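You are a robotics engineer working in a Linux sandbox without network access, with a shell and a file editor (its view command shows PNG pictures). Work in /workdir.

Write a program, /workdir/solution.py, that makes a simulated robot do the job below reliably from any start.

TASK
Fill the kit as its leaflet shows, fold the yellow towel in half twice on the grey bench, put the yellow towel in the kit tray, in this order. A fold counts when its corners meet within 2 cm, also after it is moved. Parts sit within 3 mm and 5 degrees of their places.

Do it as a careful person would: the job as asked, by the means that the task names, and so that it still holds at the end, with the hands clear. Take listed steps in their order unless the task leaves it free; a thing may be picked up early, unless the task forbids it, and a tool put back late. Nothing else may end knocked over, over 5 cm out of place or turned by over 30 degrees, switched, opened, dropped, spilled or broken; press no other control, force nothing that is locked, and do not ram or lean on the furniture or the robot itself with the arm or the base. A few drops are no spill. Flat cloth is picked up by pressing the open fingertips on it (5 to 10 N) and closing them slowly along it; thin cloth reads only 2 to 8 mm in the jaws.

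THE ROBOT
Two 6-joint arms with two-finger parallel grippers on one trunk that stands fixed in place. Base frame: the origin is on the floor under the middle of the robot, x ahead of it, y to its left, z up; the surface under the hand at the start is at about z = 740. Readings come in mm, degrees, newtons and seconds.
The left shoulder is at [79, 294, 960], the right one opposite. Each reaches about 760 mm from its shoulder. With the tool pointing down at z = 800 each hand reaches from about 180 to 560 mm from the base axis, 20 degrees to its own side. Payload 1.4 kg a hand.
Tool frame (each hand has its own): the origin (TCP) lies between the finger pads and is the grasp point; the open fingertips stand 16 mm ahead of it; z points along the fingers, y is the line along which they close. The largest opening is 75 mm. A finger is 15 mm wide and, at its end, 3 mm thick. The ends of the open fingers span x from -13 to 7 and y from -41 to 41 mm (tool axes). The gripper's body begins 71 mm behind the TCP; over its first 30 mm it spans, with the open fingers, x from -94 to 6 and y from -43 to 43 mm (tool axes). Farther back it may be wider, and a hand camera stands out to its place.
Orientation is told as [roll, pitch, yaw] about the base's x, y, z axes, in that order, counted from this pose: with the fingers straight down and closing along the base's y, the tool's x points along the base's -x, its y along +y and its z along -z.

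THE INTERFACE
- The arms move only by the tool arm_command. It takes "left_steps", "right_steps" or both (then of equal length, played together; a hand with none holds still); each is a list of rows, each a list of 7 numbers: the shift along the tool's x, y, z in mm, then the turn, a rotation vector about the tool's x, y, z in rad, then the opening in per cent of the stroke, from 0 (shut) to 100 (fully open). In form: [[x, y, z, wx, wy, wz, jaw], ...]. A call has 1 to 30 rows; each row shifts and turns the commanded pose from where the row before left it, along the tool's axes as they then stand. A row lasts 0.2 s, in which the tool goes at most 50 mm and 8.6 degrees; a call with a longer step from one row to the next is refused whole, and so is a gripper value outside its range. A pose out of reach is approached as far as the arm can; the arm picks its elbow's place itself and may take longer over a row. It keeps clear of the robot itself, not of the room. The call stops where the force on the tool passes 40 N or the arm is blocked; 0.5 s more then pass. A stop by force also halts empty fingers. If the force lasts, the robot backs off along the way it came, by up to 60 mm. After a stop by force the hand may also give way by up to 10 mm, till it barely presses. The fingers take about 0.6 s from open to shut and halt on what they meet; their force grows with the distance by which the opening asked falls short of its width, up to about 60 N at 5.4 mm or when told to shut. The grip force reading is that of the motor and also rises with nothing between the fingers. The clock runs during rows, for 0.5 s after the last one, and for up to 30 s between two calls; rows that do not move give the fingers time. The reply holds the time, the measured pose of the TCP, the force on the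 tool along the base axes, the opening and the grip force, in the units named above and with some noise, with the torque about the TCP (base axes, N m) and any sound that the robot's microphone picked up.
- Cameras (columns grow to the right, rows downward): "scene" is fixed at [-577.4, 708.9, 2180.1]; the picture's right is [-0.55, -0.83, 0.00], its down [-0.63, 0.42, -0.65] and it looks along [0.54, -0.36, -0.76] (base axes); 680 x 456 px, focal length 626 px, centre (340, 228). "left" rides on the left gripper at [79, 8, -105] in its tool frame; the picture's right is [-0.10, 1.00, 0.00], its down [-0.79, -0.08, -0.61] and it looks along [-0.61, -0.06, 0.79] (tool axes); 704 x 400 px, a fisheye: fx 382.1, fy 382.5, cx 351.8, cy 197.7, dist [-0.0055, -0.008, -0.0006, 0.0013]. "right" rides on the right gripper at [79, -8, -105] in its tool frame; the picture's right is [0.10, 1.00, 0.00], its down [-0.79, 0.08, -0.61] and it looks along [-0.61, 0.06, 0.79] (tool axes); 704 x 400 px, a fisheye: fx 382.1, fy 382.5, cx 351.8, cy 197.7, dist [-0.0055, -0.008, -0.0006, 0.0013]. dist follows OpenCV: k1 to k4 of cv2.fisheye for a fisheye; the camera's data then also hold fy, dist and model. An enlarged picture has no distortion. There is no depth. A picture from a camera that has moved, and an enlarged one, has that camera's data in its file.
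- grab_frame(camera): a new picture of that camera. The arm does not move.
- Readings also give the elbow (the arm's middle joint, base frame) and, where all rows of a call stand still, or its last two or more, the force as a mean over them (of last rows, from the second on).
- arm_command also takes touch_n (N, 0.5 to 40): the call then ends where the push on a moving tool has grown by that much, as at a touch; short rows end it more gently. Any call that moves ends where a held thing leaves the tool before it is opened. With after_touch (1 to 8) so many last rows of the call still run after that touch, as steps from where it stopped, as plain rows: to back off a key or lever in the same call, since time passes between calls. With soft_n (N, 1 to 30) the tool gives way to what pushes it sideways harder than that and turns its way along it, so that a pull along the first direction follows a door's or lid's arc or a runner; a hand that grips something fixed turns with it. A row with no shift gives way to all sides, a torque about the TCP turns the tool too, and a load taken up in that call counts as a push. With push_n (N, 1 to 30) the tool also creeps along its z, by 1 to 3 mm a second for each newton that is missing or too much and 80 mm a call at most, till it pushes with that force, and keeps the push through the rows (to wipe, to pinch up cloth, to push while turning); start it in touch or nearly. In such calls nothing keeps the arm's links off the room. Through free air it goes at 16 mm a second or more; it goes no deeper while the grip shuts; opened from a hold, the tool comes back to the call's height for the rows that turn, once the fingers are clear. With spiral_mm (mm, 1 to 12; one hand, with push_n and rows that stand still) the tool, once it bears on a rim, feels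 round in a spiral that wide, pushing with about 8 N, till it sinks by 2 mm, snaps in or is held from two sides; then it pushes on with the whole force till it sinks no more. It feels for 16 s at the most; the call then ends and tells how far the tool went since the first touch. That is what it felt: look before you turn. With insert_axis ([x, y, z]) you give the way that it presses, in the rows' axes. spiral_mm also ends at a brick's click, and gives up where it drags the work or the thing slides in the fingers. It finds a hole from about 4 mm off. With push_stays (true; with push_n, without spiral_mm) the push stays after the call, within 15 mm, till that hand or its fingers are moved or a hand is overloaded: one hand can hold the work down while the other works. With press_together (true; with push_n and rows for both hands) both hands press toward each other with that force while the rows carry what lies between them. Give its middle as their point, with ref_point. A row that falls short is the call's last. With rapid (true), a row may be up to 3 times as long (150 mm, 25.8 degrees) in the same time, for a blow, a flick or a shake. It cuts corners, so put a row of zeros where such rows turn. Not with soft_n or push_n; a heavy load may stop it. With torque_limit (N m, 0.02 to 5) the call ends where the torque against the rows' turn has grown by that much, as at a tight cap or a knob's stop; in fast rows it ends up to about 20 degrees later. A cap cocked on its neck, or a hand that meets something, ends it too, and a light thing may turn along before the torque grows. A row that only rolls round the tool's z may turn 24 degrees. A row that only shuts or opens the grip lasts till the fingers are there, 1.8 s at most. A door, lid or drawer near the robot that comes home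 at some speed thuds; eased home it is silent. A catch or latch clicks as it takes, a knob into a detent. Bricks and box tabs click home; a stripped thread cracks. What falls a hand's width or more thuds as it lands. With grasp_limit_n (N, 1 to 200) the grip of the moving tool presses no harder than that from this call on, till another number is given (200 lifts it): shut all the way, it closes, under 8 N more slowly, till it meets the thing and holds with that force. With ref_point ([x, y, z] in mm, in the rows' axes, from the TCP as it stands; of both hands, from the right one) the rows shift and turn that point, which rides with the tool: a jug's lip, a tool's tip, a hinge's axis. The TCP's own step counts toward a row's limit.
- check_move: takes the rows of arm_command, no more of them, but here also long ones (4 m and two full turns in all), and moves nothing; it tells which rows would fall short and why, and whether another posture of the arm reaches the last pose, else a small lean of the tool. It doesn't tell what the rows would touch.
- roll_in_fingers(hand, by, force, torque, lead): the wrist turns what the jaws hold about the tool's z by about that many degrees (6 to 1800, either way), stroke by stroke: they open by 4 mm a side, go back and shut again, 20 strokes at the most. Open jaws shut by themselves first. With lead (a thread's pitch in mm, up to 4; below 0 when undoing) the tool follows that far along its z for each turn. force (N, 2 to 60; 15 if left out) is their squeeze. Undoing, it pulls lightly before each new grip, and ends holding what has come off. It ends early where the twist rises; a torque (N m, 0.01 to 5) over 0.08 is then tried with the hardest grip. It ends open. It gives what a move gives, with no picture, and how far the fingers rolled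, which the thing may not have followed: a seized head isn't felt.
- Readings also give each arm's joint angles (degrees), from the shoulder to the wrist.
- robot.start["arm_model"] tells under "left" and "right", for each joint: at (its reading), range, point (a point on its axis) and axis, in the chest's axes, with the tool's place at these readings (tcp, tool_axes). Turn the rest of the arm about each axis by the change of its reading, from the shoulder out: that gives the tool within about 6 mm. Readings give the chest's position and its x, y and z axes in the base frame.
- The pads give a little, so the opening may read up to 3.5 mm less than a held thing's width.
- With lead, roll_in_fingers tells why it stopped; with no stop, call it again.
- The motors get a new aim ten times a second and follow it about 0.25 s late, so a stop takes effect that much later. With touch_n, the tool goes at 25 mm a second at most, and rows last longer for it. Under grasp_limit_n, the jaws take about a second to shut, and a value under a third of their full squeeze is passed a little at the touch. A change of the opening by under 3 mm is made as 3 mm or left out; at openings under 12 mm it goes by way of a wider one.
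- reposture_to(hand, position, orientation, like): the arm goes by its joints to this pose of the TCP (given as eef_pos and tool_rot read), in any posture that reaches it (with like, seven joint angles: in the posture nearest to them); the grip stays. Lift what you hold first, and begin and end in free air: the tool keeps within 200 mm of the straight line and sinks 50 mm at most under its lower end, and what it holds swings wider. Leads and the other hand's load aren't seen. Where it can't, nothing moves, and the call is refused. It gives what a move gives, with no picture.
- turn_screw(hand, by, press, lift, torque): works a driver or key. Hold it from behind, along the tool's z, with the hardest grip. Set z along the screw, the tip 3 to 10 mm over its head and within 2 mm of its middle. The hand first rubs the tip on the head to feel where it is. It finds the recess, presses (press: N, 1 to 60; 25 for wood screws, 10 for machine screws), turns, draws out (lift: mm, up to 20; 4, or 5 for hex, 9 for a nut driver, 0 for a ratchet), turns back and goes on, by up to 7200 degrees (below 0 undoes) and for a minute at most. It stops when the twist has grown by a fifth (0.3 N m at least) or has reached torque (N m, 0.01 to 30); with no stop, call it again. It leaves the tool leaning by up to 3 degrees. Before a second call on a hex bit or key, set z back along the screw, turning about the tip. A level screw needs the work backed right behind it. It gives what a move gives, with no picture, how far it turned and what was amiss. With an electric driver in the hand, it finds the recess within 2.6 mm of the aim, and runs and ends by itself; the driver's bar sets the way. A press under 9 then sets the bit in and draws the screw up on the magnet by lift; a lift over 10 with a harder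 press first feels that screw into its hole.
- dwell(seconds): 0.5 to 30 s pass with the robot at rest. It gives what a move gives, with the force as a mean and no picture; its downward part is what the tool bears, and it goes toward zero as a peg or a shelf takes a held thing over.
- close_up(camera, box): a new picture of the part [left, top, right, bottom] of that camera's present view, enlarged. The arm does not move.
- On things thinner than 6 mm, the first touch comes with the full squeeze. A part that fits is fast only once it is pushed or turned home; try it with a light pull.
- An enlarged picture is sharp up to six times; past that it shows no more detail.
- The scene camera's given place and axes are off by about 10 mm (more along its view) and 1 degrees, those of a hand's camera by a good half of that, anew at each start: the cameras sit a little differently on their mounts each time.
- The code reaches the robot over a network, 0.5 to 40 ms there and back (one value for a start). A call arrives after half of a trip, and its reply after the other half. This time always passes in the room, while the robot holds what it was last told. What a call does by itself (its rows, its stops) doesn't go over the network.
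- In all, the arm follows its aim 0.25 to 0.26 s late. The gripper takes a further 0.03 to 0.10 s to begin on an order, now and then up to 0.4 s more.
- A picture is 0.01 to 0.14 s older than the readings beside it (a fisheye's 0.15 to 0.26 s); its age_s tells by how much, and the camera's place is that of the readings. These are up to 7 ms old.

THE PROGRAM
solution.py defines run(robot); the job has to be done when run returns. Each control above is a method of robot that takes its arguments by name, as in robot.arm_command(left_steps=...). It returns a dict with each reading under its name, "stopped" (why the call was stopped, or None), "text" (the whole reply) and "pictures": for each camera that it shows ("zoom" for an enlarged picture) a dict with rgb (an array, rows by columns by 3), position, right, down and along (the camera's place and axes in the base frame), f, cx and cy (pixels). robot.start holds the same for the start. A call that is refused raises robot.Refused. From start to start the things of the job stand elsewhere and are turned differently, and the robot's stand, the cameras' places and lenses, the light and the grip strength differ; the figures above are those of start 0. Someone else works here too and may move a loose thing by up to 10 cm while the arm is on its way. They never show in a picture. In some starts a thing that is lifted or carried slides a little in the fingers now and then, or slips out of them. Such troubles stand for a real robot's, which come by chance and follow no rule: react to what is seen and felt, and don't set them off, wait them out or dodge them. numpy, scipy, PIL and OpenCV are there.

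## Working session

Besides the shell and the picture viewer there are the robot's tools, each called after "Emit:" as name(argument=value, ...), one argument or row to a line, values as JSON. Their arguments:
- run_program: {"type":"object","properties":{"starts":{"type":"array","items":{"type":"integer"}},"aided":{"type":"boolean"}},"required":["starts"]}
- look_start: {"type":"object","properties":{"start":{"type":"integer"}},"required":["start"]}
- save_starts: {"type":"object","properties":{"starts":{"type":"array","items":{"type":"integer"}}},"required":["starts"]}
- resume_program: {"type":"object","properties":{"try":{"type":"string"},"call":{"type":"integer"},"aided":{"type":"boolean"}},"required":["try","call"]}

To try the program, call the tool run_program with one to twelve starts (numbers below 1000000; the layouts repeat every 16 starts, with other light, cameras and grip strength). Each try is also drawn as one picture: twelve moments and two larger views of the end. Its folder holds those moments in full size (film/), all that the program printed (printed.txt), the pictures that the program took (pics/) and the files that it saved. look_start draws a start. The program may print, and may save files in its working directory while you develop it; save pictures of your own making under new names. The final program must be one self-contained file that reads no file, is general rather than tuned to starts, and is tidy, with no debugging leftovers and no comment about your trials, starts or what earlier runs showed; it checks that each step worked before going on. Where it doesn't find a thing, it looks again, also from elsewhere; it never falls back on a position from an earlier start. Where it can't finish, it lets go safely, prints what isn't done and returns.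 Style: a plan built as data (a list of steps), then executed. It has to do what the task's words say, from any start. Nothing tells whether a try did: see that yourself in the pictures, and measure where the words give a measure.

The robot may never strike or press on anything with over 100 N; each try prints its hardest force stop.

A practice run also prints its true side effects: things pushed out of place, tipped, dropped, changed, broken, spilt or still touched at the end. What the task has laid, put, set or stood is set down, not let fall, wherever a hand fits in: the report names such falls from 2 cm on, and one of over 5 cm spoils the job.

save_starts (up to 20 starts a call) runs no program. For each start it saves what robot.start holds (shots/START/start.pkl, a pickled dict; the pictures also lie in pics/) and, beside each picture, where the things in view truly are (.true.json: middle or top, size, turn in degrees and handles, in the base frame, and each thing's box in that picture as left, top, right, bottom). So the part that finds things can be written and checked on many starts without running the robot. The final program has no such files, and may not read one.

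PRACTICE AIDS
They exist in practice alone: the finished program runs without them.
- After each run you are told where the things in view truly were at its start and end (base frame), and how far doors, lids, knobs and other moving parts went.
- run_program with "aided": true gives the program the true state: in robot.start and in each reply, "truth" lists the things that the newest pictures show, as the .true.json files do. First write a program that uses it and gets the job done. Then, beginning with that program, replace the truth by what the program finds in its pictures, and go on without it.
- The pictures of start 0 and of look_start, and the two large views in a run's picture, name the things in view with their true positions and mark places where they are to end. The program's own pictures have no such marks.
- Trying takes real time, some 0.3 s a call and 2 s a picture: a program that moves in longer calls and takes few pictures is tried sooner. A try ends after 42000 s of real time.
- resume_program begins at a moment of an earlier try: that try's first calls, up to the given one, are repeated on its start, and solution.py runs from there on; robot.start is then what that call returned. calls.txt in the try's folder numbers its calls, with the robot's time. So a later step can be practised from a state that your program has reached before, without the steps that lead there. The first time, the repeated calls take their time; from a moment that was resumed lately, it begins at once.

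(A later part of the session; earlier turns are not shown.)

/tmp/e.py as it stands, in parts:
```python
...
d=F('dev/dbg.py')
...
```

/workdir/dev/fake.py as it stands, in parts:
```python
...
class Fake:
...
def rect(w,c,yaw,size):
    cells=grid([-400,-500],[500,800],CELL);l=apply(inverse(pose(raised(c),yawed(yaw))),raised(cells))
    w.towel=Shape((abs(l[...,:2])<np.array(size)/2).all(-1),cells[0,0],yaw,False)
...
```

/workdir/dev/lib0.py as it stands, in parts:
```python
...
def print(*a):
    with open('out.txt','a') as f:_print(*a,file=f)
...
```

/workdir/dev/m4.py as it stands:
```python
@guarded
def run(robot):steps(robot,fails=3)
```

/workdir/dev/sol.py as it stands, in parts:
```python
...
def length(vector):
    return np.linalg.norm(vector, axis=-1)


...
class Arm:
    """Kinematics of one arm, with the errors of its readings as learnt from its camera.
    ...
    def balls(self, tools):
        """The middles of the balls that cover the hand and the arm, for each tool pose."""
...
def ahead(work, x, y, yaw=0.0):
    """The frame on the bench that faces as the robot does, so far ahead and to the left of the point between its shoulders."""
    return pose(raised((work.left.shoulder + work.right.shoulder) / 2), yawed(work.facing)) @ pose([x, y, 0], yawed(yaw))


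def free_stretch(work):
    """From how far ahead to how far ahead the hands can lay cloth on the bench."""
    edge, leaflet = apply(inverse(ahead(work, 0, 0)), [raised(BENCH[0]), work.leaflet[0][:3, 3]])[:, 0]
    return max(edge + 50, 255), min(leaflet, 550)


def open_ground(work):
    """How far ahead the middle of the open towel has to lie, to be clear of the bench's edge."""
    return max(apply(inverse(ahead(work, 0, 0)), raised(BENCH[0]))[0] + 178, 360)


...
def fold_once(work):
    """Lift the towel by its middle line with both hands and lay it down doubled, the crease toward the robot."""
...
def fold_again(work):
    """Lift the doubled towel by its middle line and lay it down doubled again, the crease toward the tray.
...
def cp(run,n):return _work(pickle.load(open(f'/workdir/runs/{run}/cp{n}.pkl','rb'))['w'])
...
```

```bash
cd /workdir && cat src/i_fold.py src/j_plan.py; cat go.sh mk.sh; cat dev/dbg.py
```

```text
# ---------------------------------------------------------------- folding the towel

def ahead(work, x, y, yaw=0.0):
    """The frame on the bench that faces as the robot does, so far ahead and to the left of the point between its shoulders."""
    return pose(raised((work.left.shoulder + work.right.shoulder) / 2), yawed(work.facing)) @ pose([x, y, 0], yawed(yaw))


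def free_stretch(work):
    """From how far ahead to how far ahead the hands can lay cloth on the bench."""
    edge, leaflet = apply(inverse(ahead(work, 0, 0)), [raised(BENCH[0]), work.leaflet[0][:3, 3]])[:, 0]
    return max(edge + 50, 255), min(leaflet, 550)


def open_ground(work):
    """How far ahead the middle of the open towel has to lie, to be clear of the bench's edge."""
    return max(apply(inverse(ahead(work, 0, 0)), raised(BENCH[0]))[0] + 178, 360)


def slide_tray(work, goal):
    """Take the tray by its side wall and slide it to this pose."""
    arm, wall = work.right, np.array([-15, TRAY_WALL / 2 - TRAY_HALF[1], 11])
    work.park(work.left)
    for _ in range(4):
        refind_tray(work, arm)
        distance, angle = gap(work.tray, goal)
        if distance < 12 and angle < 5:
            return
        leans = np.arange(-20, 45, 4)
        grips = tip_pose(wall, hand_axes(0, leans))
        room = np.min([hand_room(work, arm, tray @ grips, 30) for tray in (work.tray, goal)], 0)
        grip = grips[np.argmax(np.minimum(room, 1) - 0.01 * abs(leans))]
        arm.jaw = 30
        work.swing(arm, shifted(work.tray @ grip, 35 * UP))
        work.move({arm: [work.tray @ grip]}, step=10)
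        work.set_jaws({arm: 0}, grasp_limit_n=40)
        if arm.width > TRAY_WALL / 3:
            work.move({arm: [goal @ grip]}, step=12, rest=1)
            work.settle({arm: goal @ grip}, 4)
            work.bear_down([arm], 0)
            work.tray = levelled(arm.tool @ inverse(grip))
        work.set_jaws({arm: 30})
        work.move({arm: [shifted(arm.tool, 50 * UP)]}, step=15)
    raise Failure("the tray would not slide")


def make_room(work):
    """Slide the tray to the right, out of the way of the towel."""
    y = np.clip(ahead(work, 380, -400)[1, 3], BENCH[0, 1] + TRAY_HALF[1] + 10, 0)
    slide_tray(work, pose([0, y, 0]))


def trail_out(work):
    """Lift the towel by the corner that stands out most, or failing that anywhere, and trail it out across the bench.

    What only the right hand can reach is just brought over to the left one.
    """
    shape = work.towel
    middle = shape.points.mean(0)
    corners = sorted(shape.corners(), key=lambda corner: corner.doubt - length(corner.tip - middle) / 20 + work.random.uniform())
    spots = [(corner.tip, corner.inward) for corner in corners] + [(tip, heading(middle - tip)) for tip in shape.points[::30]]
    for arm, (tip, inward) in itertools.product(work.arms, spots):
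        side = np.sign(wrapped(inward - work.facing))
        tools = plan_pinch(work, [tip + 46 * toward(inward)], [inward], [inward - 90 * side], 40, [arm])
        if tools:
            break
    else:
        raise Failure("the towel cannot be reached")
    log('trail', told(tools), tip, round(inward))
    pinch(work, tools)
    hanger, hang = Hanger(work, tools, inward), 1.28 * TOWEL_SIDE
    end = ahead(work, 370, -110, 90) if side > 0 else ahead(work, 430, 400, -105)
    hanger.go([at_height(blend(hanger.frame, end @ pose([hang, 0, 0]), 0.4), 180)])
    hanger.lay_out(end, hang, hang + 50)


def hang_out(work, tools, inward):
    """Lift the towel by two spots of its rim, stretch it and lay it down again, toward the robot or away from it."""
    pinch(work, tools)
    hanger, hang = Hanger(work, tools, inward), TOWEL_SIDE - 50
    middle = ahead(work, open_ground(work), 50, 180 * (abs(wrapped(inward - work.facing)) > 90))
    hanger.go([at_height(blend(hanger.frame, middle, share), share * (hang + 70)) for share in (0.35, 1)])
    middle = work.outward(work.left, middle, max(hanger.tighten() / 2 - 150, 0))
    hanger.lay_out(middle @ pose([-100, 0, 0]), hang, hang + 50)


def rim_grips(work):
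    """Pinches for both hands on the towel's trailing rim, with the heading from them into the cloth; or None."""
    for ends in work.towel.chords(PINCH_INSET)[:40]:
        inward = heading(ends[1] - ends[0]) + 90
        yaw = work.facing + wrapped(inward - work.facing, 180)
        tools = plan_pinch(work, ends, [inward - 35, inward + 35], [yaw, yaw], 30)
        if tools:
            log('pair', ends.round().ravel(), round(length(ends[1] - ends[0])), round(inward), told(tools))
            return tools, inward
    return None


def lies_open(work, tolerance):
    """Whether the towel's outline is the full rectangle, but for a little slack where it was held."""
    _, (depth, width), stray = work.towel.rectangle()
    bluntness = np.array([corner.bluntness for corner in work.towel.quadrangle()])
    return (abs(width - TOWEL_SIDE) < 18 and abs(2 * TOWEL_SIDE - width - depth) < 2 * tolerance
            and stray < tolerance and max(bluntness * [1, 1.5, 1.5, 1]) < tolerance)


def spread_towel(work):
    """Lift the towel and lay it out again till it lies open."""
    for count in range(7):
        see_towel(work)
        if lies_open(work, 13 + count):
            return
        grips = work.towel.share > 0.32 and rim_grips(work)
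        if grips:
            hang_out(work, *grips)
        else:
            trail_out(work)
        mark(work)
    raise Failure("the towel does not lie open yet")


def fold_once(work):
    """Lift the towel by its middle line with both hands and lay it down doubled, the crease toward the robot."""
    frame, size, _ = work.towel.rectangle()
    width, depth = TOWEL_SIDES if size[1] < TOWEL_SIDE - 2 else TOWEL_SIDES[::-1]
    places, axis = apply(frame, [[(size[0] - depth) / 2, side * (width / 2 - 45), 0] for side in (-1, 1)]), heading(frame[:3, 0])
    tools = plan_pinch(work, places, [axis] * 2, [(axis - 90, axis + 90)] * 2)
    if tools is None:
        raise Failure("the open towel cannot be reached")
    pinch(work, tools, 50)
    log('F1', told(tools), tips(work, frame), rel(frame))
    work.towel_size = np.array([depth / 2, width])
    hanger = Hanger(work, work.arms, work.facing)
    hanger.widen(4)
    hanger.double(ahead(work, open_ground(work) / 2 + 185, 20, -20) @ pose([-depth / 4, 0, 0]), depth / 2 - 20, 225, 12)


def fold_again(work):
    """Lift the doubled towel by its middle line and lay it down doubled again, the crease toward the tray.

    A pinch on top would catch only the upper layer of the open edge. So the left hand first lifts the crease,
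    which raises a ridge through both layers, and the right hand takes that ridge without pressing on it.
    """
    (left, right), (frame, (width, depth), _) = work.arms, work.towel.rectangle()
    crease, yaw = frame @ pose([-width / 2, 0, 0]), heading(frame[:3, 0])
    tools, cost = cheapest({left: pinches(work, left, apply(crease, [-14, 0, 65]), yaw + 90, yaw),
                            right: pinches(work, right, apply(crease, [width - 52, 0, 12]), yaw + 90, yaw)})
    log('F2', round(cost), told(tools))
    if cost >= IMPOSSIBLE:
        raise Failure("the doubled towel cannot be reached")
    pinch(work, {left: shifted(tools[left], crease[:3, :3] @ [30, 0, -65])})
    work.move({left: [shifted(tools[left], 20 * crease[:3, 0] - 15 * UP), tools[left]]}, step=8)
    log('tent', tips(work, frame)[0], rel(frame))
    right.jaw = 66
    work.reach(right, eased(work, {right: work.outward(right, shifted(tools[right], 80 * UP), 100)})[right], 120)
    work.move({right: [shifted(tools[right], 60 * UP), tools[right]]}, step=12, rest=1)
    full(work, right)
    work_jaws(work, [right], 0)
    log('ridge', right.width, tips(work, frame), rel(frame))
    full(work, right)
    if not all(map(holds, work.arms)):
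        raise Failure("the fingers did not catch the cloth")
    work.towel_size = np.array([depth / 2, width])
    hanger = Hanger(work, work.arms, yaw + 90)
    hanger.widen(SPAN2)
    hanger.double(ahead(work, 350, -70, 55), depth / 2 - 26, 225, 18)


SPAN2 = 3


def check_fold(work, layers):
    """See that the towel's outline is the rectangle that the last fold should have left."""
    see_towel(work, 1.0 + layers)
    _, size, stray = work.towel.rectangle()
    excess = size - work.towel_size
    closeups(work)
    if excess.min() < -14 or excess.max() > 14 or stray > 12:
        raise Failure("the towel's corners do not meet")


def stow_towel(work):
    """Take the folded towel by its crease, turn it toward the tray and draw it over the wall into the bay."""
    size, hanger = work.towel.rectangle()[1], take_crease(work)
    middle = pose([size[0] / 2 - 24, 0, 0])
    end = work.tray @ pose(BAY_MIDDLE, yawed(90)) @ inverse(middle)
    turning = at_height(hanger.frame, 36) @ middle, end @ pose([260, 0, 32]) @ middle
    hanger.go([blend(*turning, share) @ inverse(middle) for share in np.linspace(0, 1, 6)], 10)
    say(work, 'turned')
    hanger.go([end @ pose([x, 0, z]) for x, z in ((215, 90), (140, 90), (65, 60), (0, 26))], 12, 1)
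    work_jaws(work, hanger.hands, 20, hanger.frame[:3, 3] - 100 * UP)
    hanger.go([end @ pose([-42, 0, 42]), end @ pose([-70, 0, 80])], 8)
    say(work, 'out')
    work.expect_towel(end @ middle, [-130, -120], [130, 120])


def pat_towel(work):
    """Press the four stacked corners flat."""
    see_towel(work, TRAY_FLOOR + 5, convex=True)
    pat(work, work.towel.quadrangle()[1])


def check_tray(work):
    """See that the towel lies inside the tray's bay, still folded."""
    see_towel(work, TRAY_FLOOR + 5, convex=True)
    _, size, stray = work.towel.rectangle()
    closeups(work)
    if abs(apply(inverse(work.tray), raised(work.towel.points)) - BAY_MIDDLE).max() > TRAY_HALF[1]:
        raise Failure("the towel is not inside the bay")
    if abs(size - work.towel_size).max() > 18 or stray > 18:
        raise Failure("the towel has come unfolded")


def fetch_tray(work):
    """Slide the tray back to where it was found."""
    if gap(work.tray, np.eye(4))[0] > 12:
        slide_tray(work, np.eye(4))


# ---------------------------------------------------------------- the plan

def let_go(work):
    """Lower whatever the hands hold, release it and rise clear."""
    for arm in work.arms:
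        arm.forget_command()
    laden = [arm for arm in work.arms if holds(arm)]
    if laden:
        lowered = {arm: [at_height(arm.tool, min(arm.tool[2, 3], GRIP_HEIGHT - PAD_AHEAD))] for arm in laden}
        work.move(lowered, step=10, touch_n=12)
        work.set_jaws({arm: arm.width + JAW_SPARE if work.towel is None else 60 for arm in laden})
    low = [arm for arm in work.arms if arm.tool[2, 3] < 80]
    if low:
        work.move({arm: [drawn_back(arm.tool), at_height(work.outward(arm, drawn_back(arm.tool), 60 * (len(low) - 1)), 110)]
                   for arm in low}, step=12)


def clear_hands(work):
    for arm in work.arms:
        work.park(arm)


@dataclass(frozen=True)
class Step:
    """One step of the plan. When it fails, the work is taken up again `back` steps before it."""

    task: str
    action: Callable
    arguments: tuple = ()
    back: int = 0
    tries: int = 2


JOB = [
    Step("find the kit tray", find_tray),
    Step("calibrate the left arm", calibrate_arm, ("left",)),
    Step("calibrate the right arm", calibrate_arm, ("right",)),
    Step("find the leaflet", find_leaflet),
    Step("read the leaflet", read_leaflet, back=1),
    Step("find the kit's parts", find_parts),
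    Step("put the ink jars in their pockets", fill_pockets, ("jar",), back=1, tries=3),
    Step("put the stamps in their pockets", fill_pockets, ("stamp",), back=2, tries=3),
    Step("check the kit", check_kit, back=3, tries=3),
    Step("slide the tray aside", make_room),
    Step("spread the towel", spread_towel, tries=8),
    Step("fold the towel once", fold_once, back=1, tries=5),
    Step("check the first fold", check_fold, (2,), back=2, tries=6),
    Step("fold the towel again", fold_again, back=1, tries=5),
    Step("check the second fold", check_fold, (4,), back=4, tries=6),
    Step("put the towel in the tray", stow_towel, back=1, tries=6),
    Step("pat the towel's corners flat", pat_towel),
    Step("check the towel in the tray", check_tray, back=7, tries=4),
]
TIDYING = [
    Step("slide the tray back", fetch_tray),
    Step("take the hands clear", clear_hands),
]


def execute(work, plan):
    """Work through the plan; returns the steps that are left undone."""
    position, failures = 0, Counter()
    while position < len(plan):
        step = plan[position]
        try:
            step.action(work, *step.arguments)
            position += 1
        except (Failure, work.robot.Refused) as trouble:
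            print(f"Trouble in the step '{step.task}': {trouble}.")
            let_go(work)
            failures[step] += 1
            if failures[step] == step.tries:
                break
            position -= step.back
    return plan[position:]


def run(robot):
    work = Workplace(robot)
    undone = execute(work, JOB) + execute(work, TIDYING)
    print("Not done: " + "; ".join(step.task for step in undone) if undone else "The job is done.")
#!/bin/bash
cd /workdir; printf '@guarded\ndef run(robot):steps(robot,%s)\n' "$1" > dev/m4.py; ./mk.sh dev/m4.py
#!/bin/bash
cd /workdir; cat src/[a-y]_*.py dev/dbg.py "$@" > solution.py; python3 -m py_compile solution.py; cat src/[a-y]_*.py > dev/sol.py; cat >> dev/sol.py <<'F'

import pickle
np.set_printoptions(precision=1,suppress=True,linewidth=200)
VIEWS=[{}]
def log(*a):print(*a)
def views(run):
    L=pickle.load(open(f'/workdir/runs/{run}/views.pkl','rb'))
    for l in L:
        v=View.__new__(View);v.__dict__.update(l['view']);
        if v.rgb.ndim<3:v.rgb=cv2.imdecode(v.rgb,-1);v.clear=cv2.imdecode(v.clear,-1)
        v.clear=v.clear.astype(np.float32);l['view']=v
    return L
def TT(truth):
    t=truth['kit tray'];return inverse(pose([*t['centre'][:2],740],yawed(t['yaw']+90)))
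def _mk(c,d):o=c.__new__(c);o.__dict__.update(d);return o
def _work(d):
    w=_mk(Workplace,d);w.left,w.right=w.arms=[_mk(Arm,{**a,'lens':_mk(View,a['lens'])}) for a in d['arms']];w.orders=[_mk(Part,o) for o in d['orders']]
    w.parts={w.orders[i]:_mk(Part,p) for i,p in d['parts'].items()};w.filled={w.orders[i] for i in d['filled']};w.towel=d['towel'] and _mk(Shape,d['towel']);return w
def cp(run,n):return _work(pickle.load(open(f'/workdir/runs/{run}/cp{n}.pkl','rb'))['w'])
def say(*a):pass
F
echo "def rel(*a):return ''" >> dev/sol.py
grep '^def told' dev/dbg.py >> dev/sol.py

import pickle, time
np.set_printoptions(precision=1,suppress=True,linewidth=200)
_T0=time.time()
def log(*a):
    import re
    t=' '.join(map(str,a));t=re.sub(r'np\.\w+|array|, dtype=\w+|[()]','',t);t=re.sub(r'(\.\d\d)\d+',r'\1',t);t=re.sub(r' +',' ',t).replace('[ ','[').replace(' ]',']')
    with open('out.txt','a') as f:print(f'{getattr(Rig,"n",0)}:',t,file=f)
_call=Rig.call;Rig.n=0;SETTLE=[];Rig.truth={};VIEWS=[]
def _dcall(self,control,**k):
    r=_call(self,control,**k);Rig.n+=1;self.last=r
    for t in r.get('truth') or []:
        if 'centre' in t:Rig.truth[t['name']]=t
    if r.get('stopped') and 'touch' not in str(r['stopped']):log('STOP',r['stopped'])
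    if 'out of reach' in r.get('text',''):log('REACH',[l[:11]+l[56:190] for l in r['text'].split('\n') if 'out of reach' in l],*([[np.degrees(a.angles_for(a.aim)).round() for a in self.arms],arms_apart(*[(a,a.aim[None]) for a in self.arms])] if 'other arm' in r['text'] else []))
    return r
Rig.call=_dcall
_look=Rig.look
def _dlook(self,arm,at=None):
    v=_look(self,arm,at);d=dict(v.__dict__);d['clear']=(v.clear>0);VIEWS.append(dict(view=d,n=Rig.n,hand=arm.hand,tool=arm.tool,width=arm.width,truth=dict(Rig.truth),T0=getattr(Rig,'T0',None),tag=getattr(self,'tag','')));return v
Rig.look=_dlook
def save_state(w,f='state.pkl'):
    pickle.dump(dict(arms=[(a.rough_stand,a.errors) for a in w.arms],truth=Rig.truth,extra={k:v for k,v in w.__dict__.items() if k in('tray','leaflet','bench')}),open(f,'wb'))
def save_views():
    for v in VIEWS:
        d=v['view'];d['rgb']=cv2.imencode('.jpg',d['rgb'],[cv2.IMWRITE_JPEG_QUALITY,97,cv2.IMWRITE_JPEG_SAMPLING_FACTOR,cv2.IMWRITE_JPEG_SAMPLING_FACTOR_444])[1];d['clear']=cv2.imencode('.png',np.uint8(d['clear']))[1]
    pickle.dump(VIEWS,open('views.pkl','wb'))
def load_state(w,S):
    for a,(r,e) in zip(w.arms,S['arms']):a.rough_stand=r;a.set_errors(e);a.calibrated=True
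    w.__dict__.update(S['extra']);Rig.truth.update(S['truth'])
def TT():
    t=Rig.truth['kit tray'];return inverse(pose([*t['centre'][:2],740],yawed(t['yaw']+90)))
import traceback
def guarded(f):
    def run(robot):
        try:f(robot)
        except Failure as e:log('FAILURE',e)
        except Exception:open('out.txt','a').write(traceback.format_exc()[-900:])
        finally:save_views();log('real time',round(time.time()-_T0))
    return run

import os,hashlib
def startup(robot):
    w=Workplace(robot);key=hashlib.md5(robot.start['pictures']['scene']['rgb'][::40,::40].tobytes()[:0]+repr((robot.start['pictures']['scene']['position'],robot.start['left_eef_pos'])).encode()).hexdigest()[:8];f=f'/workdir/dev/cal/{key}.pkl'
    if os.path.exists(f):
        load_state(w,pickle.load(open(f,'rb')));w.set_jaws({a:0 for a in w.arms});w.park(w.left)
    else:
        find_tray(w)
        for h in HANDS:calibrate_arm(w,h)
        save_state(w,f)
    return w
def C():return apply(Rig.T0,Rig.truth['yellow towel']['own_corners']).round().astype(int) if 'yellow towel' in Rig.truth else np.zeros(0)
def CC():
    c=C()
    if not len(c):return ''
    if np.ptp(c[:,:2],axis=0).max()<60:
        c=c[np.argsort(c[:,2],kind='stable')];return f'{c[0].tolist()} {(c[1:]-c[0]).tolist()} SPREAD {length(c[:,None]-c).max():.0f}'.replace(', ',',')
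    return str(c.tolist()).replace(', ',',')
SNAP={}
def snap(w,a,r=50):
    w.tag='end';w.look(a,apply(a.tool,np.array(list(itertools.product((-r*.8,r*.8),(-r,r),(16,))))+[15,0,0]))
def peek(w,p=None,r=200):
    S=View(pickle.load(open(SCENE,'rb'))['pictures']['scene'])
    p=np.mean([apply(a.tool,[0,0,16]) for a in w.arms if not w.is_parked(a)],0) if p is None else p
    c=S.project(apply(inverse(w.right.stand),p));h=r*626/1800
    pic=w.call('close_up',camera='scene',box=[int(c[0]-1.4*h),int(c[1]-h),int(c[0]+1.4*h),int(c[1]+h)])['pictures']['zoom']
    v=View(pic);d=dict(v.__dict__);d['clear']=v.clear>0;VIEWS.append(dict(view=d,n=Rig.n,hand='scene',truth=dict(Rig.truth),T0=Rig.T0,tag='snap'))
SCENE='/workdir/shots/0/start.pkl'
def full(w,*arms):
    for a in arms:w.tag='snap';w.look(a)
def say(w,t,extra=None):
    log(t,*[f'{a.width}/{a.squeeze}N z{apply(a.tool,[0,0,16])[2]:.0f}' for a in w.arms],CC() if extra is None else [e.round() for e in extra.values()])
    if t in SNAP.get(Rig.k,''):peek(w)
def show(w):
    s=w.towel;f,size,stray=s.rectangle()
    log('shape',round(s.share,2),f[:2,3].round(),round(heading(f[:3,0])),size.round(),round(stray),[round(c.bluntness) for c in s.quadrangle()] if stray<30 else '',CC())
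def mark(w):checkpoint(w,Rig.k,'mark')
def _key(r):return '/workdir/dev/cp/%.1f_%.0f_%.0f.pkl'%(r['clock'],*[np.round(sum(r[h+'_eef_pos'])/5) for h in HANDS])
def checkpoint(w,k,name):
    r=w.call('dwell',seconds=.5);rb=w.robot;w.robot=None
    import io,sys
    S=dict(w=_plain(w),n=Rig.n,k=k,truth=Rig.truth,T0=getattr(Rig,'T0',None),pos=r['left_eef_pos']+r['right_eef_pos']);pickle.dump(S,open(_key(r),'wb'));pickle.dump(S,open(f'cp{Rig.n}.pkl','wb'));w.robot=rb;log('CP next',k,name,'t',r['clock'],round(time.time()-_T0))
def _plain(w):
    d=dict(w.__dict__);d.pop('last',0);d.pop('left');d.pop('right');d['arms']=[{**a.__dict__,'lens':{**a.lens.__dict__,'rgb':None,'clear':np.uint8(a.lens.clear)}} for a in w.arms]
    d['orders']=[o.__dict__ for o in w.orders];d['parts']={w.orders.index(o):p.__dict__ for o,p in w.parts.items()};d['filled']=[w.orders.index(o) for o in w.filled];d['towel']=w.towel and w.towel.__dict__;return d
def _mk(c,d):o=c.__new__(c);o.__dict__.update(d);return o
def _work(d):
    w=_mk(Workplace,d);w.left,w.right=w.arms=[_mk(Arm,{**a,'lens':_mk(View,a['lens'])}) for a in d['arms']];w.orders=[_mk(Part,o) for o in d['orders']]
    w.parts={w.orders[i]:_mk(Part,p) for i,p in d['parts'].items()};w.filled={w.orders[i] for i in d['filled']};w.towel=d['towel'] and _mk(Shape,d['towel']);return w
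def restore(robot):
    import glob
    r=robot.start
    if r['clock']==0:
        Rig.truth.update({t['name']:t for t in r.get('truth') or [] if 'centre' in t})
        w=startup(robot)
        if Rig.truth:Rig.T0=TT()
        return w,0
    L=[pickle.load(open(f,'rb')) for f in glob.glob('/workdir/dev/cp/*.pkl') if abs(float(f.split('/')[-1].split('_')[0])-r['clock'])<.35]
    S=min(L,key=lambda S:length(np.subtract(S['pos'],r['left_eef_pos']+r['right_eef_pos'])));w=_work(S['w']);w.robot=robot;[a.note(r) for a in w.arms];Rig.n=S['n'];Rig.truth.update(S['truth']);Rig.T0=S['T0'];return w,S['k']
def steps(robot,first=None,last=99,fails=99,snaps={}):
    SNAP.update(snaps)
    w,k=restore(robot);k=max(k,3) if first is None else first;L=JOB+TIDYING;F=Counter()
    w.__dict__.setdefault('towel_area',raised(grid([-170,170],[150,550],30)).reshape(-1,3));w.__dict__.setdefault('towel_trailing',0);w.towel and w.towel.__dict__.setdefault('trailing',0);w.__dict__.setdefault('towel_size',np.array([320,335]))
    while k<min(len(L),last):
        s=L[k];Rig.k=k
        try:s.action(w,*s.arguments);k+=1
        except (Failure,robot.Refused) as e:
            log('FAIL',s.task,e);let_go(w);F[s]+=1;k-=s.back
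            if F[s]==s.tries or sum(F.values())>=fails:last=0
        checkpoint(w,k,s.action.__name__)
    return w

def rel(f):return str(apply(inverse(f),apply(Rig.T0,Rig.truth['yellow towel']['own_corners'])).round().astype(int).tolist()).replace(', ',',') if 'yellow towel' in Rig.truth else ''
def told(T):return T and [(a.hand[0],round(heading(t[:3,1])-90),round(-np.degrees(np.arcsin(t[2,0])))) for a,t in T.items()]
def tips(w,f):return [apply(inverse(f)@a.tool,16*UP).round() for a in w.arms]
def closeups(w):
    f,size,_=w.towel.rectangle();w.tag='close';a=min(w.arms,key=w.is_parked)
    w.look(a,apply(f,raised((size/2+25)*[[1,1],[1,-1],[-1,1],[-1,-1]])));VIEWS[-1].update(outline=w.towel.points,k=Rig.k)
    if Rig.k in(14,17):
        q=w.towel.quadrangle()[1];p=raised(q.apex+18*toward(q.inward)+45*np.array([[1,1],[1,-1],[-1,1],[-1,-1]]),5)
        w.face(a,p,within=330,normal=unit(np.r_[-toward(q.inward-30),.9]),steepness=.5);w.tag='slant';w.look(a,p);VIEWS[-1].update(outline=w.towel.points,k=Rig.k)
```

```bash
cd /workdir && cat src/c_cell.py; cat dev/r2.py; cat sm.py; cat fl.sh lg.sh
```

```text
# ---------------------------------------------------------------- the workplace

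BENCH = np.array([[-200.0, -440.0], [420.0, 800.0]])
LEAFLET_LEAN, LEAFLET_HEIGHT = 30.0, 275.0


class Workplace(Rig):
    """The robot together with what it knows of the bench."""

    def __init__(self, robot):
        super().__init__(robot)
        self.tray = np.eye(4)
        self.leaflet = None
        self.orders = []
        self.parts = {}
        self.filled = set()
        self.towel = None
        self.towel_size = None
        self.towel_trailing = 0.0
        self.towel_area = raised(grid([-170, 170], [150, 550], 30)).reshape(-1, 3)
        self.random = np.random.default_rng(0)

    @property
    def taken(self):
        return [order.place for order in self.filled]

    @property
    def facing(self):
        return heading(self.right.stand[:3, 0])

    def expect_towel(self, frame, low, high):
        self.towel_trailing = heading(frame[:3, 0])
        self.towel_area = apply(frame, raised(grid(low, high, 30))).reshape(-1, 3)

    def leaflet_room(self, points):
        """Distance of points from the leaflet; till it is found, from all the space behind the tray."""
        if self.leaflet is None:
            return TRAY_HALF[0] + 0.25 * points[..., 2] - points[..., 0]
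        foot, half_width = self.leaflet
        x, y, z = np.moveaxis(apply(inverse(foot), points), -1, 0)
        lean = np.radians(LEAFLET_LEAN)
        return outside(z * np.sin(lean) - x * np.cos(lean), abs(y) - half_width, z - LEAFLET_HEIGHT)

    def tray_room(self, points):
        x, y, z = np.moveaxis(apply(inverse(self.tray), points), -1, 0)
        beyond = outside(abs(x) - TRAY_HALF[0], abs(y) - TRAY_HALF[1])
        walls = np.minimum(abs(beyond + TRAY_WALL / 2), abs(x - FOAM_END - TRAY_WALL / 2)) - TRAY_WALL / 2
        return np.min([outside(beyond, z - TRAY_FLOOR), outside(beyond, x - FOAM_END, z - FOAM_TOP),
                       outside(np.maximum(beyond, walls), z - TRAY_RIM)], 0)

    def drawn_in(self, arm, bearing, z=200.0):
        return pose(raised(arm.shoulder[:2] + 300 * toward(bearing), z), hand_axes(bearing))

    def route(self, arm, goal, floor):
        """A way to the pose through free air above `floor`, with the hand drawn in if need be."""
        first, last = (at_height(tool, max(tool[2, 3], floor)) for tool in (arm.tool, goal))
        bearings = [arm.bearing(tool[:3, 3]) for tool in (first, last)]
        near, far = (self.drawn_in(arm, bearing, floor + 20) for bearing in bearings)
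        high = [self.drawn_in(arm, bearing) for bearing in bearings]
        routes, other = [], self.other(arm)
        for detour in ([], [near], [far], high[:1], high[1:], high):
            path = arm.joint_path([first, *detour, last])
            path[:, 2, 3] = np.maximum(path[:, 2, 3], floor)
            room = np.min([self.leaflet_room(apply_each(path, arm.outline(arm.width))).min(1) - 45,
                           arm.body_room(path) - 5, arms_apart((arm, path), (other, other.tool[None]))[:, 0] - 25], 0)
            routes.append((np.maximum(-room, 0).max() + 4 * len(routes), [first, *path, goal]))
        return min(routes, key=lambda route: route[0])[1]

    def swing(self, arm, goal, floor=110.0):
        """Go to a pose through free air; returns whether the hand got there."""
        for extra in (0, 0, 50):
            self.move({arm: self.route(arm, goal, floor + extra)}, rest=2)
            if gap(arm.tool, goal)[0] < 14:
                return True
            log('RESYNC', gap(arm.tool, goal))
            arm.forget_command()
        return False

    def reach(self, arm, goal, floor=110.0):
        if not self.swing(arm, goal, floor):
            raise Failure(f"the {arm.hand} hand did not get where it was sent")

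    def outward(self, arm, tool, distance):
        """The pose shifted to the arm's own side."""
        return shifted(tool, distance * unit(arm.shoulder - self.other(arm).shoulder))

    def parking(self, arm):
        return self.drawn_in(arm, self.facing + (65 if arm is self.left else -65), 220)

    def is_parked(self, arm):
        return gap(arm.tool, self.parking(arm))[0] < 40

    def park(self, arm):
        """Fold the arm away to its own side."""
        if not self.is_parked(arm):
            self.reach(arm, self.parking(arm))

    def lookouts(self, arm, count=30000):
        """A random choice of tool poses in free air from which the camera can look round."""
        bearing = np.radians(self.random.uniform(-110, 110, count))
        reach, z = self.random.uniform(170, 620, count), self.random.uniform(110, 400, count)
        places = np.c_[arm.pivot[:2] + reach[:, None] * toward(np.degrees(bearing)), BENCH_HEIGHT + z]
        wrists = self.random.uniform([-65, -45, -110], [20, 45, 110], (count, 3))
        axes = turn(bearing[:, None] * UP) @ Rotation.from_euler("YXZ", wrists, degrees=True).as_matrix()
        tools = arm.stand @ pose(places, axes @ FINGERS_DOWN)
        tools = tools[arm.slack(tools) > 5]
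        points = apply_each(tools, arm.outline(arm.width))
        free = (points[..., 2] > 90) & (self.leaflet_room(points) > 45)
        return tools[free.all(1) & (arm.body_room(tools) > 35)]

    @staticmethod
    def in_sight(arm, tools, points, border=12):
        """For each tool pose, which of the points its camera would have in plain view."""
        lens = arm.lens
        lens.frame, lens.clear = arm.mount, np.ones_like(lens.clear)
        for hull in gripper_hulls(arm.width):
            lens.hide(hull, border + 8)
        pixels = lens.pixels(apply_each(inverse(tools @ arm.mount), points))
        inside = ((pixels > border) & (pixels < lens.size - border)).all(-1)
        columns, rows = np.moveaxis(np.clip(pixels, 0, lens.size - 1).astype(int), -1, 0)
        return inside & (lens.clear[rows, columns] > 0)

    def face(self, arm, points, border=20, within=400, normal=UP, steepness=0.7):
        """Take the camera to where it sees most of the points well; returns which it sees."""
        tools = self.lookouts(arm)
        sight = (tools @ arm.mount)[:, None, :3, 3] - points
        squareness = unit(sight) @ normal
        seen = self.in_sight(arm, tools, points, border) & (length(sight) < within) & (squareness > steepness)
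        effort = length(arm.angles_for(tools) - arm.angles_for(arm.tool))
        best = np.argmax((seen * (1 + squareness)).mean(1) - 0.02 * effort)
        if seen[best].any():
            self.swing(arm, tools[best])
        return seen[best]

    def survey(self, arm, points, most, **wishes):
        """Pictures that between them show the points."""
        for _ in range(most):
            seen = self.face(arm, points, **wishes)
            if seen.any():
                yield self.look(arm)
            if seen.all() or not seen.any():
                return
            points = points[~seen]


def find_tray(work):
    """Look round for the tray, and found the bench frame on it."""
    work.set_jaws({arm: 0 for arm in work.arms})
    work.park(work.left)
    arm = work.right
    for reach, bearing in itertools.product((260, 350), (30, -10, 55, -45)):
        place = raised(arm.shoulder[:2] + reach * toward(bearing), 230)
        work.move({arm: arm.joint_path([arm.tool, pose(place, hand_axes(bearing - 25))])}, rest=2)
        view = work.look(arm)
        tray = search_tray(view)
        if tray is not None:
            arm.calibrate([(view.read_frame, inverse(tray) @ view.frame)])
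            work.left.rough_stand = arm.rough_stand
            work.left.set_errors(work.left.errors)
            return
    raise Failure("the kit tray is nowhere to be seen")


def foam_marks(work):
    return apply(work.tray, raised(grid([-160, -108], [-52, 108], 27), FOAM_TOP)).reshape(-1, 3)


def calibrate_arm(work, hand, wanted=10):
    """Learn the arm's errors by looking at the tray from many postures."""
    arm, other = work.arms if hand == "left" else work.arms[::-1]
    work.park(other)
    marks = foam_marks(work)
    sightings, visited = [], [arm.angles_for(arm.tool)]
    for _ in range(3 * wanted):
        tools = work.lookouts(arm)
        sight = (tools @ arm.mount)[:, :3, 3] - marks.mean(0)
        tools = tools[(length(sight) < 400) & (unit(sight)[:, 2] > 0.7)]
        tools = tools[np.argsort(-work.in_sight(arm, tools, marks, 20).mean(1), kind="stable")[:60]]
        angles = arm.angles_for(tools)
        novelty = length((angles[:, None] - visited) * [2, 1, 1, 1, 1.5, 0.7]).min(1)
        visited.append(angles[np.argmax(novelty)])
        work.swing(arm, tools[np.argmax(novelty)])
        view = work.look(arm)
        tray = track_tray(view, work.tray, (14, 9, 6, 4, 3, 2, 2)) if sightings else None
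        tray = search_tray(view) if tray is None else tray
        if tray is None:
            log('cal lost')
            continue
        sightings.append((view.read_frame, work.tray @ inverse(tray) @ view.frame))
        misfit = arm.calibrate(sightings)
        if misfit.max() > 4:
            log('cal pop', hand, len(sightings), misfit.round(1))
            sightings.pop(int(np.argmax(misfit)))
            arm.calibrate(sightings)
        if len(sightings) == wanted:
            log('cal', hand, misfit.round(1))
            arm.calibrated = True
            return
    raise Failure(f"the {hand} arm could not be calibrated on the tray")


def refind_tray(work, arm):
    """Look where the tray stands now."""
    for shift in ([0, 0, 0], [0, -90, 0], [0, 90, 0], [90, 0, 0]):
        work.face(arm, foam_marks(work) + shift, border=50, within=450)
        view = work.look(arm)
        tray = track_tray(view, work.tray, (12, 8, 5, 3, 2, 2), work.taken)
        tray = search_tray(view, work.taken) if tray is None else tray
        if tray is not None:
            log('refind', tray[:3, 3], heading(tray[:3, 0]))
            work.tray = levelled(tray)
            return
    raise Failure("the kit tray was lost from sight")
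exec(open('sol.py').read());exec(open('fake.py').read())
import sys,time
for s in sys.argv[1].split(','):
    run='134_start'+s;n=[int(l.split(':')[0]) for l in open(f'../runs/{run}/out.txt') if 'CP next 11' in l][0]
    w=cp(run,n);w.robot=Fake(w);w.robot.quiet=len(sys.argv)>2;print(run,open_ground(w),free_stretch(w))
    rect(w,ahead(w,open_ground(w),40)[:2,3],w.facing,(315,335));fold_once(w)
    c=ahead(w,open_ground(w)/2+185,20,-20);rect(w,c[:2,3],w.facing-20,(157,335));fold_again(w)
    c=ahead(w,350,-70,55)@pose([62,0,0]);rect(w,c[:2,3],w.facing+55,(168,157));stow_towel(w)
import sys,os,re
R=[r for r in sorted(os.listdir('/workdir/runs')) if re.search(sys.argv[1],r)]
for r in R:
    o=[];k=3
    for l in open(f'/workdir/runs/{r}/out.txt'):
        w=l.split()
        if 'CP next' in l:k=int(w[3])
        elif ' shape ' in l:
            m=re.search(r'\] -?\d+ \[(\d+)\. (\d+)\.\] (\d+)',l);s=f'{m[1]}x{m[2]}/{m[3]}'
            if k==10:o.append(w[2][1:] if w[2][0]=='0' else w[2])
            else:
                e=re.search(r'SPREAD (\d+)',l);c=re.search(r'(\[\[.*\]\])$',l.strip())
                if c and not e:
                    import numpy as np
                    c=np.array(eval(c[1]));d=np.linalg.norm(c[:,None]-c,axis=-1)+np.eye(4)*999;e=[0,'%d,%d'%(d.min(),d.min(1).max())]
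                if k!=16:o.append({12:'F1',14:'F2',17:'TRAY'}.get(k,str(k))+f'@{w[0][:-1]}({s} e{e[1] if e else ""})')
        elif w[1:2]==['trail']:o.append('T')
        elif w[1:2]==['pinch'] and re.search(r', 0\.[0-9]( |$)',l.strip()):o.append('x')
        elif w[1:2]==['unfold']:o.append('U')
        elif w[1:2]==['taut']:o.append('H%d'%float(w[3]))
        elif 'FAIL' in l:o.append('<<'+w[0]+' '.join(w[-6:])+'>>')
        elif 'REACH' in l:o.append('R'+('b' if 'body' in l else 'a' if 'other arm' in l else ''))
        elif 'STOP' in l and 'left the tool' not in l:o.append('STOP@'+w[0])
        elif 'real time' in l:o.append('t'+w[-1])
        elif 'Error' in l:o.append(l.strip())
    print(r,' '.join(o))
#!/bin/bash
# fold logs of runs matching $1, from step $2 up to step $3
cd /workdir; for r in $(ls runs | grep -E "$1"); do echo "== $r"; awk -v a=${2:-11} -v b=${3:-19} '/CP next/{k=$4;next} (k>=a&&k<=b)||k==""' runs/$r/out.txt | grep -v -E " hold |seated|plan seats| take |refind|'jar'| down 1 |left the tool${4:+|$4}" | sed 's/\.\([] ,]\)/\1/g; s/ ,/,/g; s/, /,/g; s/lying end/LE/' | cut -c1-${5:-150}; done
#!/bin/bash
cd /workdir; for r in $(ls runs | tail -${1:-1}); do [ ${1:-1} -gt 1 ] && echo "== $r"; grep -v -E " hold |seated|plan seats| take |refind|'jar'| down 1 |CP next [1-9] ${2:+|$2}" runs/$r/out.txt | sed 's/\.\([] ,]\)/\1/g; s/ ,/,/g' | cut -c1-${3:-190}; done
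```

```bash
cd /workdir && ./go.sh 'fails=3' && cd dev && cat fake.py && python3 r2.py 10 2>&1 | cut -c1-200 | tail -60
```

```text
# offline kinematic stand-in: exec after sol.py
class Fake:
    class Refused(Exception):pass
    def __init__(s,w):s.w=w;s.tr=[];s.quiet=False;s.c={};s.c0={a:a.command for a in w.arms}
    def arm_command(s,**k):
        w=s.w;r={'stopped':None,'text':''};P={}
        n=max(len(k.get(a.hand+'_steps',[])) for a in w.arms)
        for a in w.arms:
            t=a.read_tool;c=s.c.setdefault(a,s.c0[a]);L=[]
            for row in k.get(a.hand+'_steps',[[0]*6+[a.jaw/.75]]*n):
                s.c[a]=c=c@pose(row[:3],turn(np.array(row[3:6])));t=c if apply(a.true_pose(c),16*UP)[2]>-4 else t;L.append(t)
            P[a]=a.true_pose(np.array(L))
            r[a.hand+'_eef_pos']=t[:3,3];r[a.hand+'_tool_rot']=Rotation.from_matrix(t[:3,:3]@FINGERS_DOWN).as_euler('xyz',degrees=True);r[a.hand+'_width']=max(row[6]*.75,0 if k.get('grasp_limit_n')==200 else 4);r[a.hand+'_grip_force']=20*(row[6]<5)
        ap=np.diag(arms_apart(*P.items())).min()
        s.tr.append(P)
        if not s.quiet:print(n,'apart %.0f'%ap,*[f"| {apply(P[a][-1],16*UP).round().astype(int)} {told({a:P[a][-1]})[0][1:]} sl {a.slack(P[a]).min():.0f} rm {hand_room(w,a,P[a]).min():.0f}" for a in w.arms])
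        return r
def say(w,t,*a):print('--',t)
def rel(*a):return ''
def snap(*a):pass
def full(*a):pass
def C():return np.zeros(0)
SETTLE=[]
def lying_end(w,g,*a):return g
def see_towel(*a,**k):pass
def rect(w,c,yaw,size):
    cells=grid([-400,-500],[500,800],CELL);l=apply(inverse(pose(raised(c),yawed(yaw))),raised(cells))
    w.towel=Shape((abs(l[...,:2])<np.array(size)/2).all(-1),cells[0,0],yaw,False)
def tips(*a):return ['','']
def peek(*a):pass
Rig.look=lambda *a,**k:None
14 apart 38 | [170 242 148] (70, 0) sl 14 rm 10 | [ 84   9 148] (70, 0) sl 9 rm 7
-- hung
23 apart 37 | [-46 322   6] (70, 0) sl 12 rm 8 | [-129   86    8] (70, 0) sl 16 rm 10
-- laid
2 apart 43 | [-46 322   6] (70, 0) sl 22 rm 8 | [-129   86    8] (70, 0) sl 63 rm 10
4 apart 37 | [-78 334  35] (70, 0) sl 14 rm 10 | [-162   97   36] (70, 0) sl 56 rm 10
8 apart 38 | [-61 375 109] (70, 0) sl 20 rm 10 | [-175   56  109] (70, 0) sl 38 rm 10
2 apart 86 | [-61 375 109] (70, 0) sl 37 rm 10 | [-175   56  109] (70, 0) sl 38 rm 10
-- free
F2 83 [('l', -20, 33), ('r', -20, 9)]
27 apart 85 | [-61 375 109] (70, 0) sl 37 rm 10 | [-247 -414  207] (-65, 0) sl 16 rm 10
20 apart 359 | [-71 199  85] (-20, 33) sl 36 rm 10 | [-247 -414  207] (-65, 0) sl 16 rm 10
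3 apart 363 | [-71 199  55] (-20, 33) sl 51 rm 10 | [-247 -414  207] (-65, 0) sl 16 rm 10
4 apart 367 | [-72 199  12] (-20, 33) sl 49 rm 10 | [-247 -414  207] (-65, 0) sl 16 rm 10
2 apart 375 | [-72 199   1] (-20, 33) sl 49 rm 7 | [-247 -414  207] (-65, 0) sl 16 rm 10
8 apart 378 | [-78 204  -3] (-20, 31) sl 49 rm 3 | [-247 -414  207] (-65, 0) sl 16 rm 10
15 apart 378 | [-78 204  -3] (-20, 31) sl 49 rm 3 | [-247 -414  207] (-65, 0) sl 16 rm 10
pinch ('l', 58, np.float64(0.5), np.float64(0.5), 4)
14 apart 354 | [-100  209   69] (-20, 33) sl 45 rm 3 | [-247 -414  207] (-65, 0) sl 16 rm 10
tent  
21 apart 35 | [-100  209   69] (-20, 33) sl 45 rm 10 | [12 69 88] (-20, 9) sl 16 rm 10
15 apart -18 | [-100  209   69] (-20, 33) sl 45 rm 10 | [ 11 168   8] (-20, 9) sl 19 rm 10
16 apart 20 | [-100  209   69] (-20, 33) sl 45 rm 10 | [ 11 168   8] (-20, 9) sl 27 rm 10
ridge 4 ['', ''] 
16 apart -1 | [-100  210  175] (-20, 33) sl 44 rm 9 | [ 14 167 175] (-19, 7) sl 39 rm 10
13 apart 40 | [ 54 307 157] (-34, 33) sl 59 rm 10 | [151 239 156] (-34, 6) sl 33 rm 10
-- hung
30 apart -7 | [-77 121   7] (-34, 25) sl 31 rm 6 | [24 51  7] (-34, 9) sl 23 rm 10
-- laid
2 apart 40 | [-77 121   7] (-34, 25) sl 40 rm 6 | [24 51  7] (-34, 9) sl 32 rm 10
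4 apart 40 | [-96  92  33] (-34, 25) sl 39 rm 5 | [ 4 23 36] (-34, 9) sl 33 rm 10
11 apart -1 | [-132  117  114] (-34, 33) sl 45 rm -0 | [ 40  -1 109] (-34, 9) sl 29 rm 10
2 apart 51 | [-132  117  114] (-34, 33) sl 61 rm 10 | [ 40  -1 109] (-34, 9) sl 29 rm 10
-- free
crease 48.70051833888684 [('left', -36, 23), ('right', -35, 0)]
19 apart 50 | [-132  117  114] (-34, 33) sl 61 rm 10 | [-248 -411  205] (-65, 0) sl 16 rm 10
6 apart 258 | [-69 116  83] (-35, 24) sl 56 rm 10 | [-248 -411  205] (-65, 0) sl 16 rm 10
3 apart 305 | [-70 116  53] (-35, 24) sl 62 rm 10 | [-248 -411  205] (-65, 0) sl 16 rm 10
4 apart 308 | [-70 116  11] (-35, 24) sl 67 rm 10 | [-248 -411  205] (-65, 0) sl 16 rm 10
2 apart 314 | [-70 116   0] (-35, 24) sl 68 rm 6 | [-248 -411  205] (-65, 0) sl 16 rm 10
8 apart 315 | [-70 116   0] (-35, 24) sl 69 rm 6 | [-248 -411  205] (-65, 0) sl 16 rm 10
3 apart 315 | [-70 116   0] (-35, 24) sl 69 rm 6 | [-248 -411  205] (-65, 0) sl 16 rm 10
16 apart 315 | [-70 116   0] (-35, 24) sl 69 rm 6 | [-248 -411  205] (-65, 0) sl 16 rm 10
pinch ('l', 64, np.float64(2.1), np.float64(2.1), 4)
11 apart 315 | [-55 130  52] (-35, 24) sl 67 rm 6 | [-248 -411  205] (-65, 0) sl 16 rm 10
24 apart 56 | [-55 130  52] (-35, 24) sl 67 rm 10 | [-55  46  80] (-35, -1) sl 16 rm 10
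7 apart 45 | [-55 130  52] (-35, 24) sl 67 rm 10 | [-36  67  35] (-35, 0) sl 32 rm 10
7 apart 30 | [-55 130  52] (-35, 24) sl 67 rm 10 | [-12 104  33] (-35, 0) sl 36 rm 10
14 apart 30 | [-55 130  52] (-35, 24) sl 67 rm 10 | [-12 104  33] (-35, 0) sl 43 rm 10
-- taken
2 apart 30 | [-55 130  52] (-35, 24) sl 67 rm 10 | [-12 104  33] (-35, 0) sl 43 rm 10
12 apart 33 | [-57 232 144] (-35, 24) sl 56 rm 10 | [-12 104  33] (-35, 0) sl 43 rm 10
22 apart 143 | [-253  727  204] (66, 0) sl 16 rm 10 | [-12 104  33] (-35, 0) sl 43 rm 10
-- alone
21 apart 454 | [-253  727  204] (66, 0) sl 16 rm 10 | [ 58 -39  35] (0, 0) sl 33 rm 10
-- turned
27 apart 564 | [-253  727  204] (66, 0) sl 16 rm 10 | [  57 -299   29] (5, 7) sl 7 rm 5
6 apart 614 | [-253  727  204] (66, 0) sl 16 rm 10 | [  59 -288   37] (5, 8) sl 9 rm 7
13 apart 609 | [-253  727  204] (66, 0) sl 16 rm 10 | [  59 -370   90] (3, 7) sl 13 rm 10
-- out
```

```bash
cd /workdir/dev && cat > r3.py <<'EOF'
exec(open('sol.py').read());exec(open('fake.py').read())
import sys,time
for s in sys.argv[1].split(','):
    run='134_start'+s;n=[int(l.split(':')[0]) for l in open(f'../runs/{run}/out.txt') if 'CP next 11' in l][0]
    w=cp(run,n);w.robot=Fake(w);w.robot.quiet=True;print(run,open_ground(w),free_stretch(w))
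    rect(w,ahead(w,open_ground(w),40)[:2,3],w.facing,(315,335));fold_once(w);w.robot.tr=[]
    c=ahead(w,open_ground(w)/2+185,20,-20);rect(w,c[:2,3],w.facing-20,(157,335));fold_again(w)
    for P in w.robot.tr:
        a,b=(arm.balls(t) for arm,t in P.items())
        D=length(a[:,:,None]-b[:,None])-np.add.outer(Arm.BALL_RADII,Arm.BALL_RADII)
        if D.min()<25:print(' '.join('%.0f(%d,%d)'%(d.min(),*np.unravel_index(d.argmin(),d.shape)) for d in D))
EOF
python3 r3.py 10
```

```text
134_start10 360 (255, 550)
pinch ('r', 50, np.float64(0.4), np.float64(0.4), 4) ('l', 50, np.float64(0.5), np.float64(0.5), 4)
F1 [('r', -270, 0), ('l', -270, 0)] ['', ''] 
-- hung
-- laid
-- free
F2 83 [('l', -20, 33), ('r', -20, 9)]
pinch ('l', 58, np.float64(0.5), np.float64(0.5), 4)
tent  
ridge 4 ['', ''] 
-- hung
-- laid
-- free
30(3,10) 19(3,10) 8(3,10) -3(3,10) -13(3,10) -18(3,10) -14(3,10) -13(3,4) -7(9,10) -1(7,10) 0(1,4) 7(1,4) 15(1,4) 20(6,10) 20(6,10)
20(6,10) 20(6,10) 20(6,10) 20(6,10) 20(6,10) 20(6,10) 20(6,10) 20(6,10) 20(6,10) 20(6,10) 20(6,10) 20(6,10) 20(6,10) 20(6,10) 20(6,10) 20(6,10)
10(1,4) 3(1,10) -1(1,10) 1(1,10) 9(1,10) 19(1,10) 30(1,10) 40(1,10) 39(1,10) 40(1,10) 40(1,10) 41(1,10) 41(1,10) 41(1,10) 41(1,10) 42(1,10)
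41(1,10) 41(1,10) 41(1,10) 41(1,10) 41(1,10) 40(1,10) 39(1,10) 38(1,10) 38(1,10) 39(1,10) 41(1,10) 41(1,10) 41(1,10) 43(1,10) 43(1,10) 20(1,10) 4(1,10) -6(1,10) -7(3,10) -7(3,4) -6(7,10) -6(7,4) -5(7,4) 8(7,4) 25(7,4) 42(7,4) 40(7,4) 40(7,4) 40(7,4) 40(7,4)
15(7,4) -1(7,4) 3(7,4) 15(7,10) 27(1,4) 38(1,10) 53(1,10) 48(1,10) 49(1,4) 49(1,4) 51(7,10)
```

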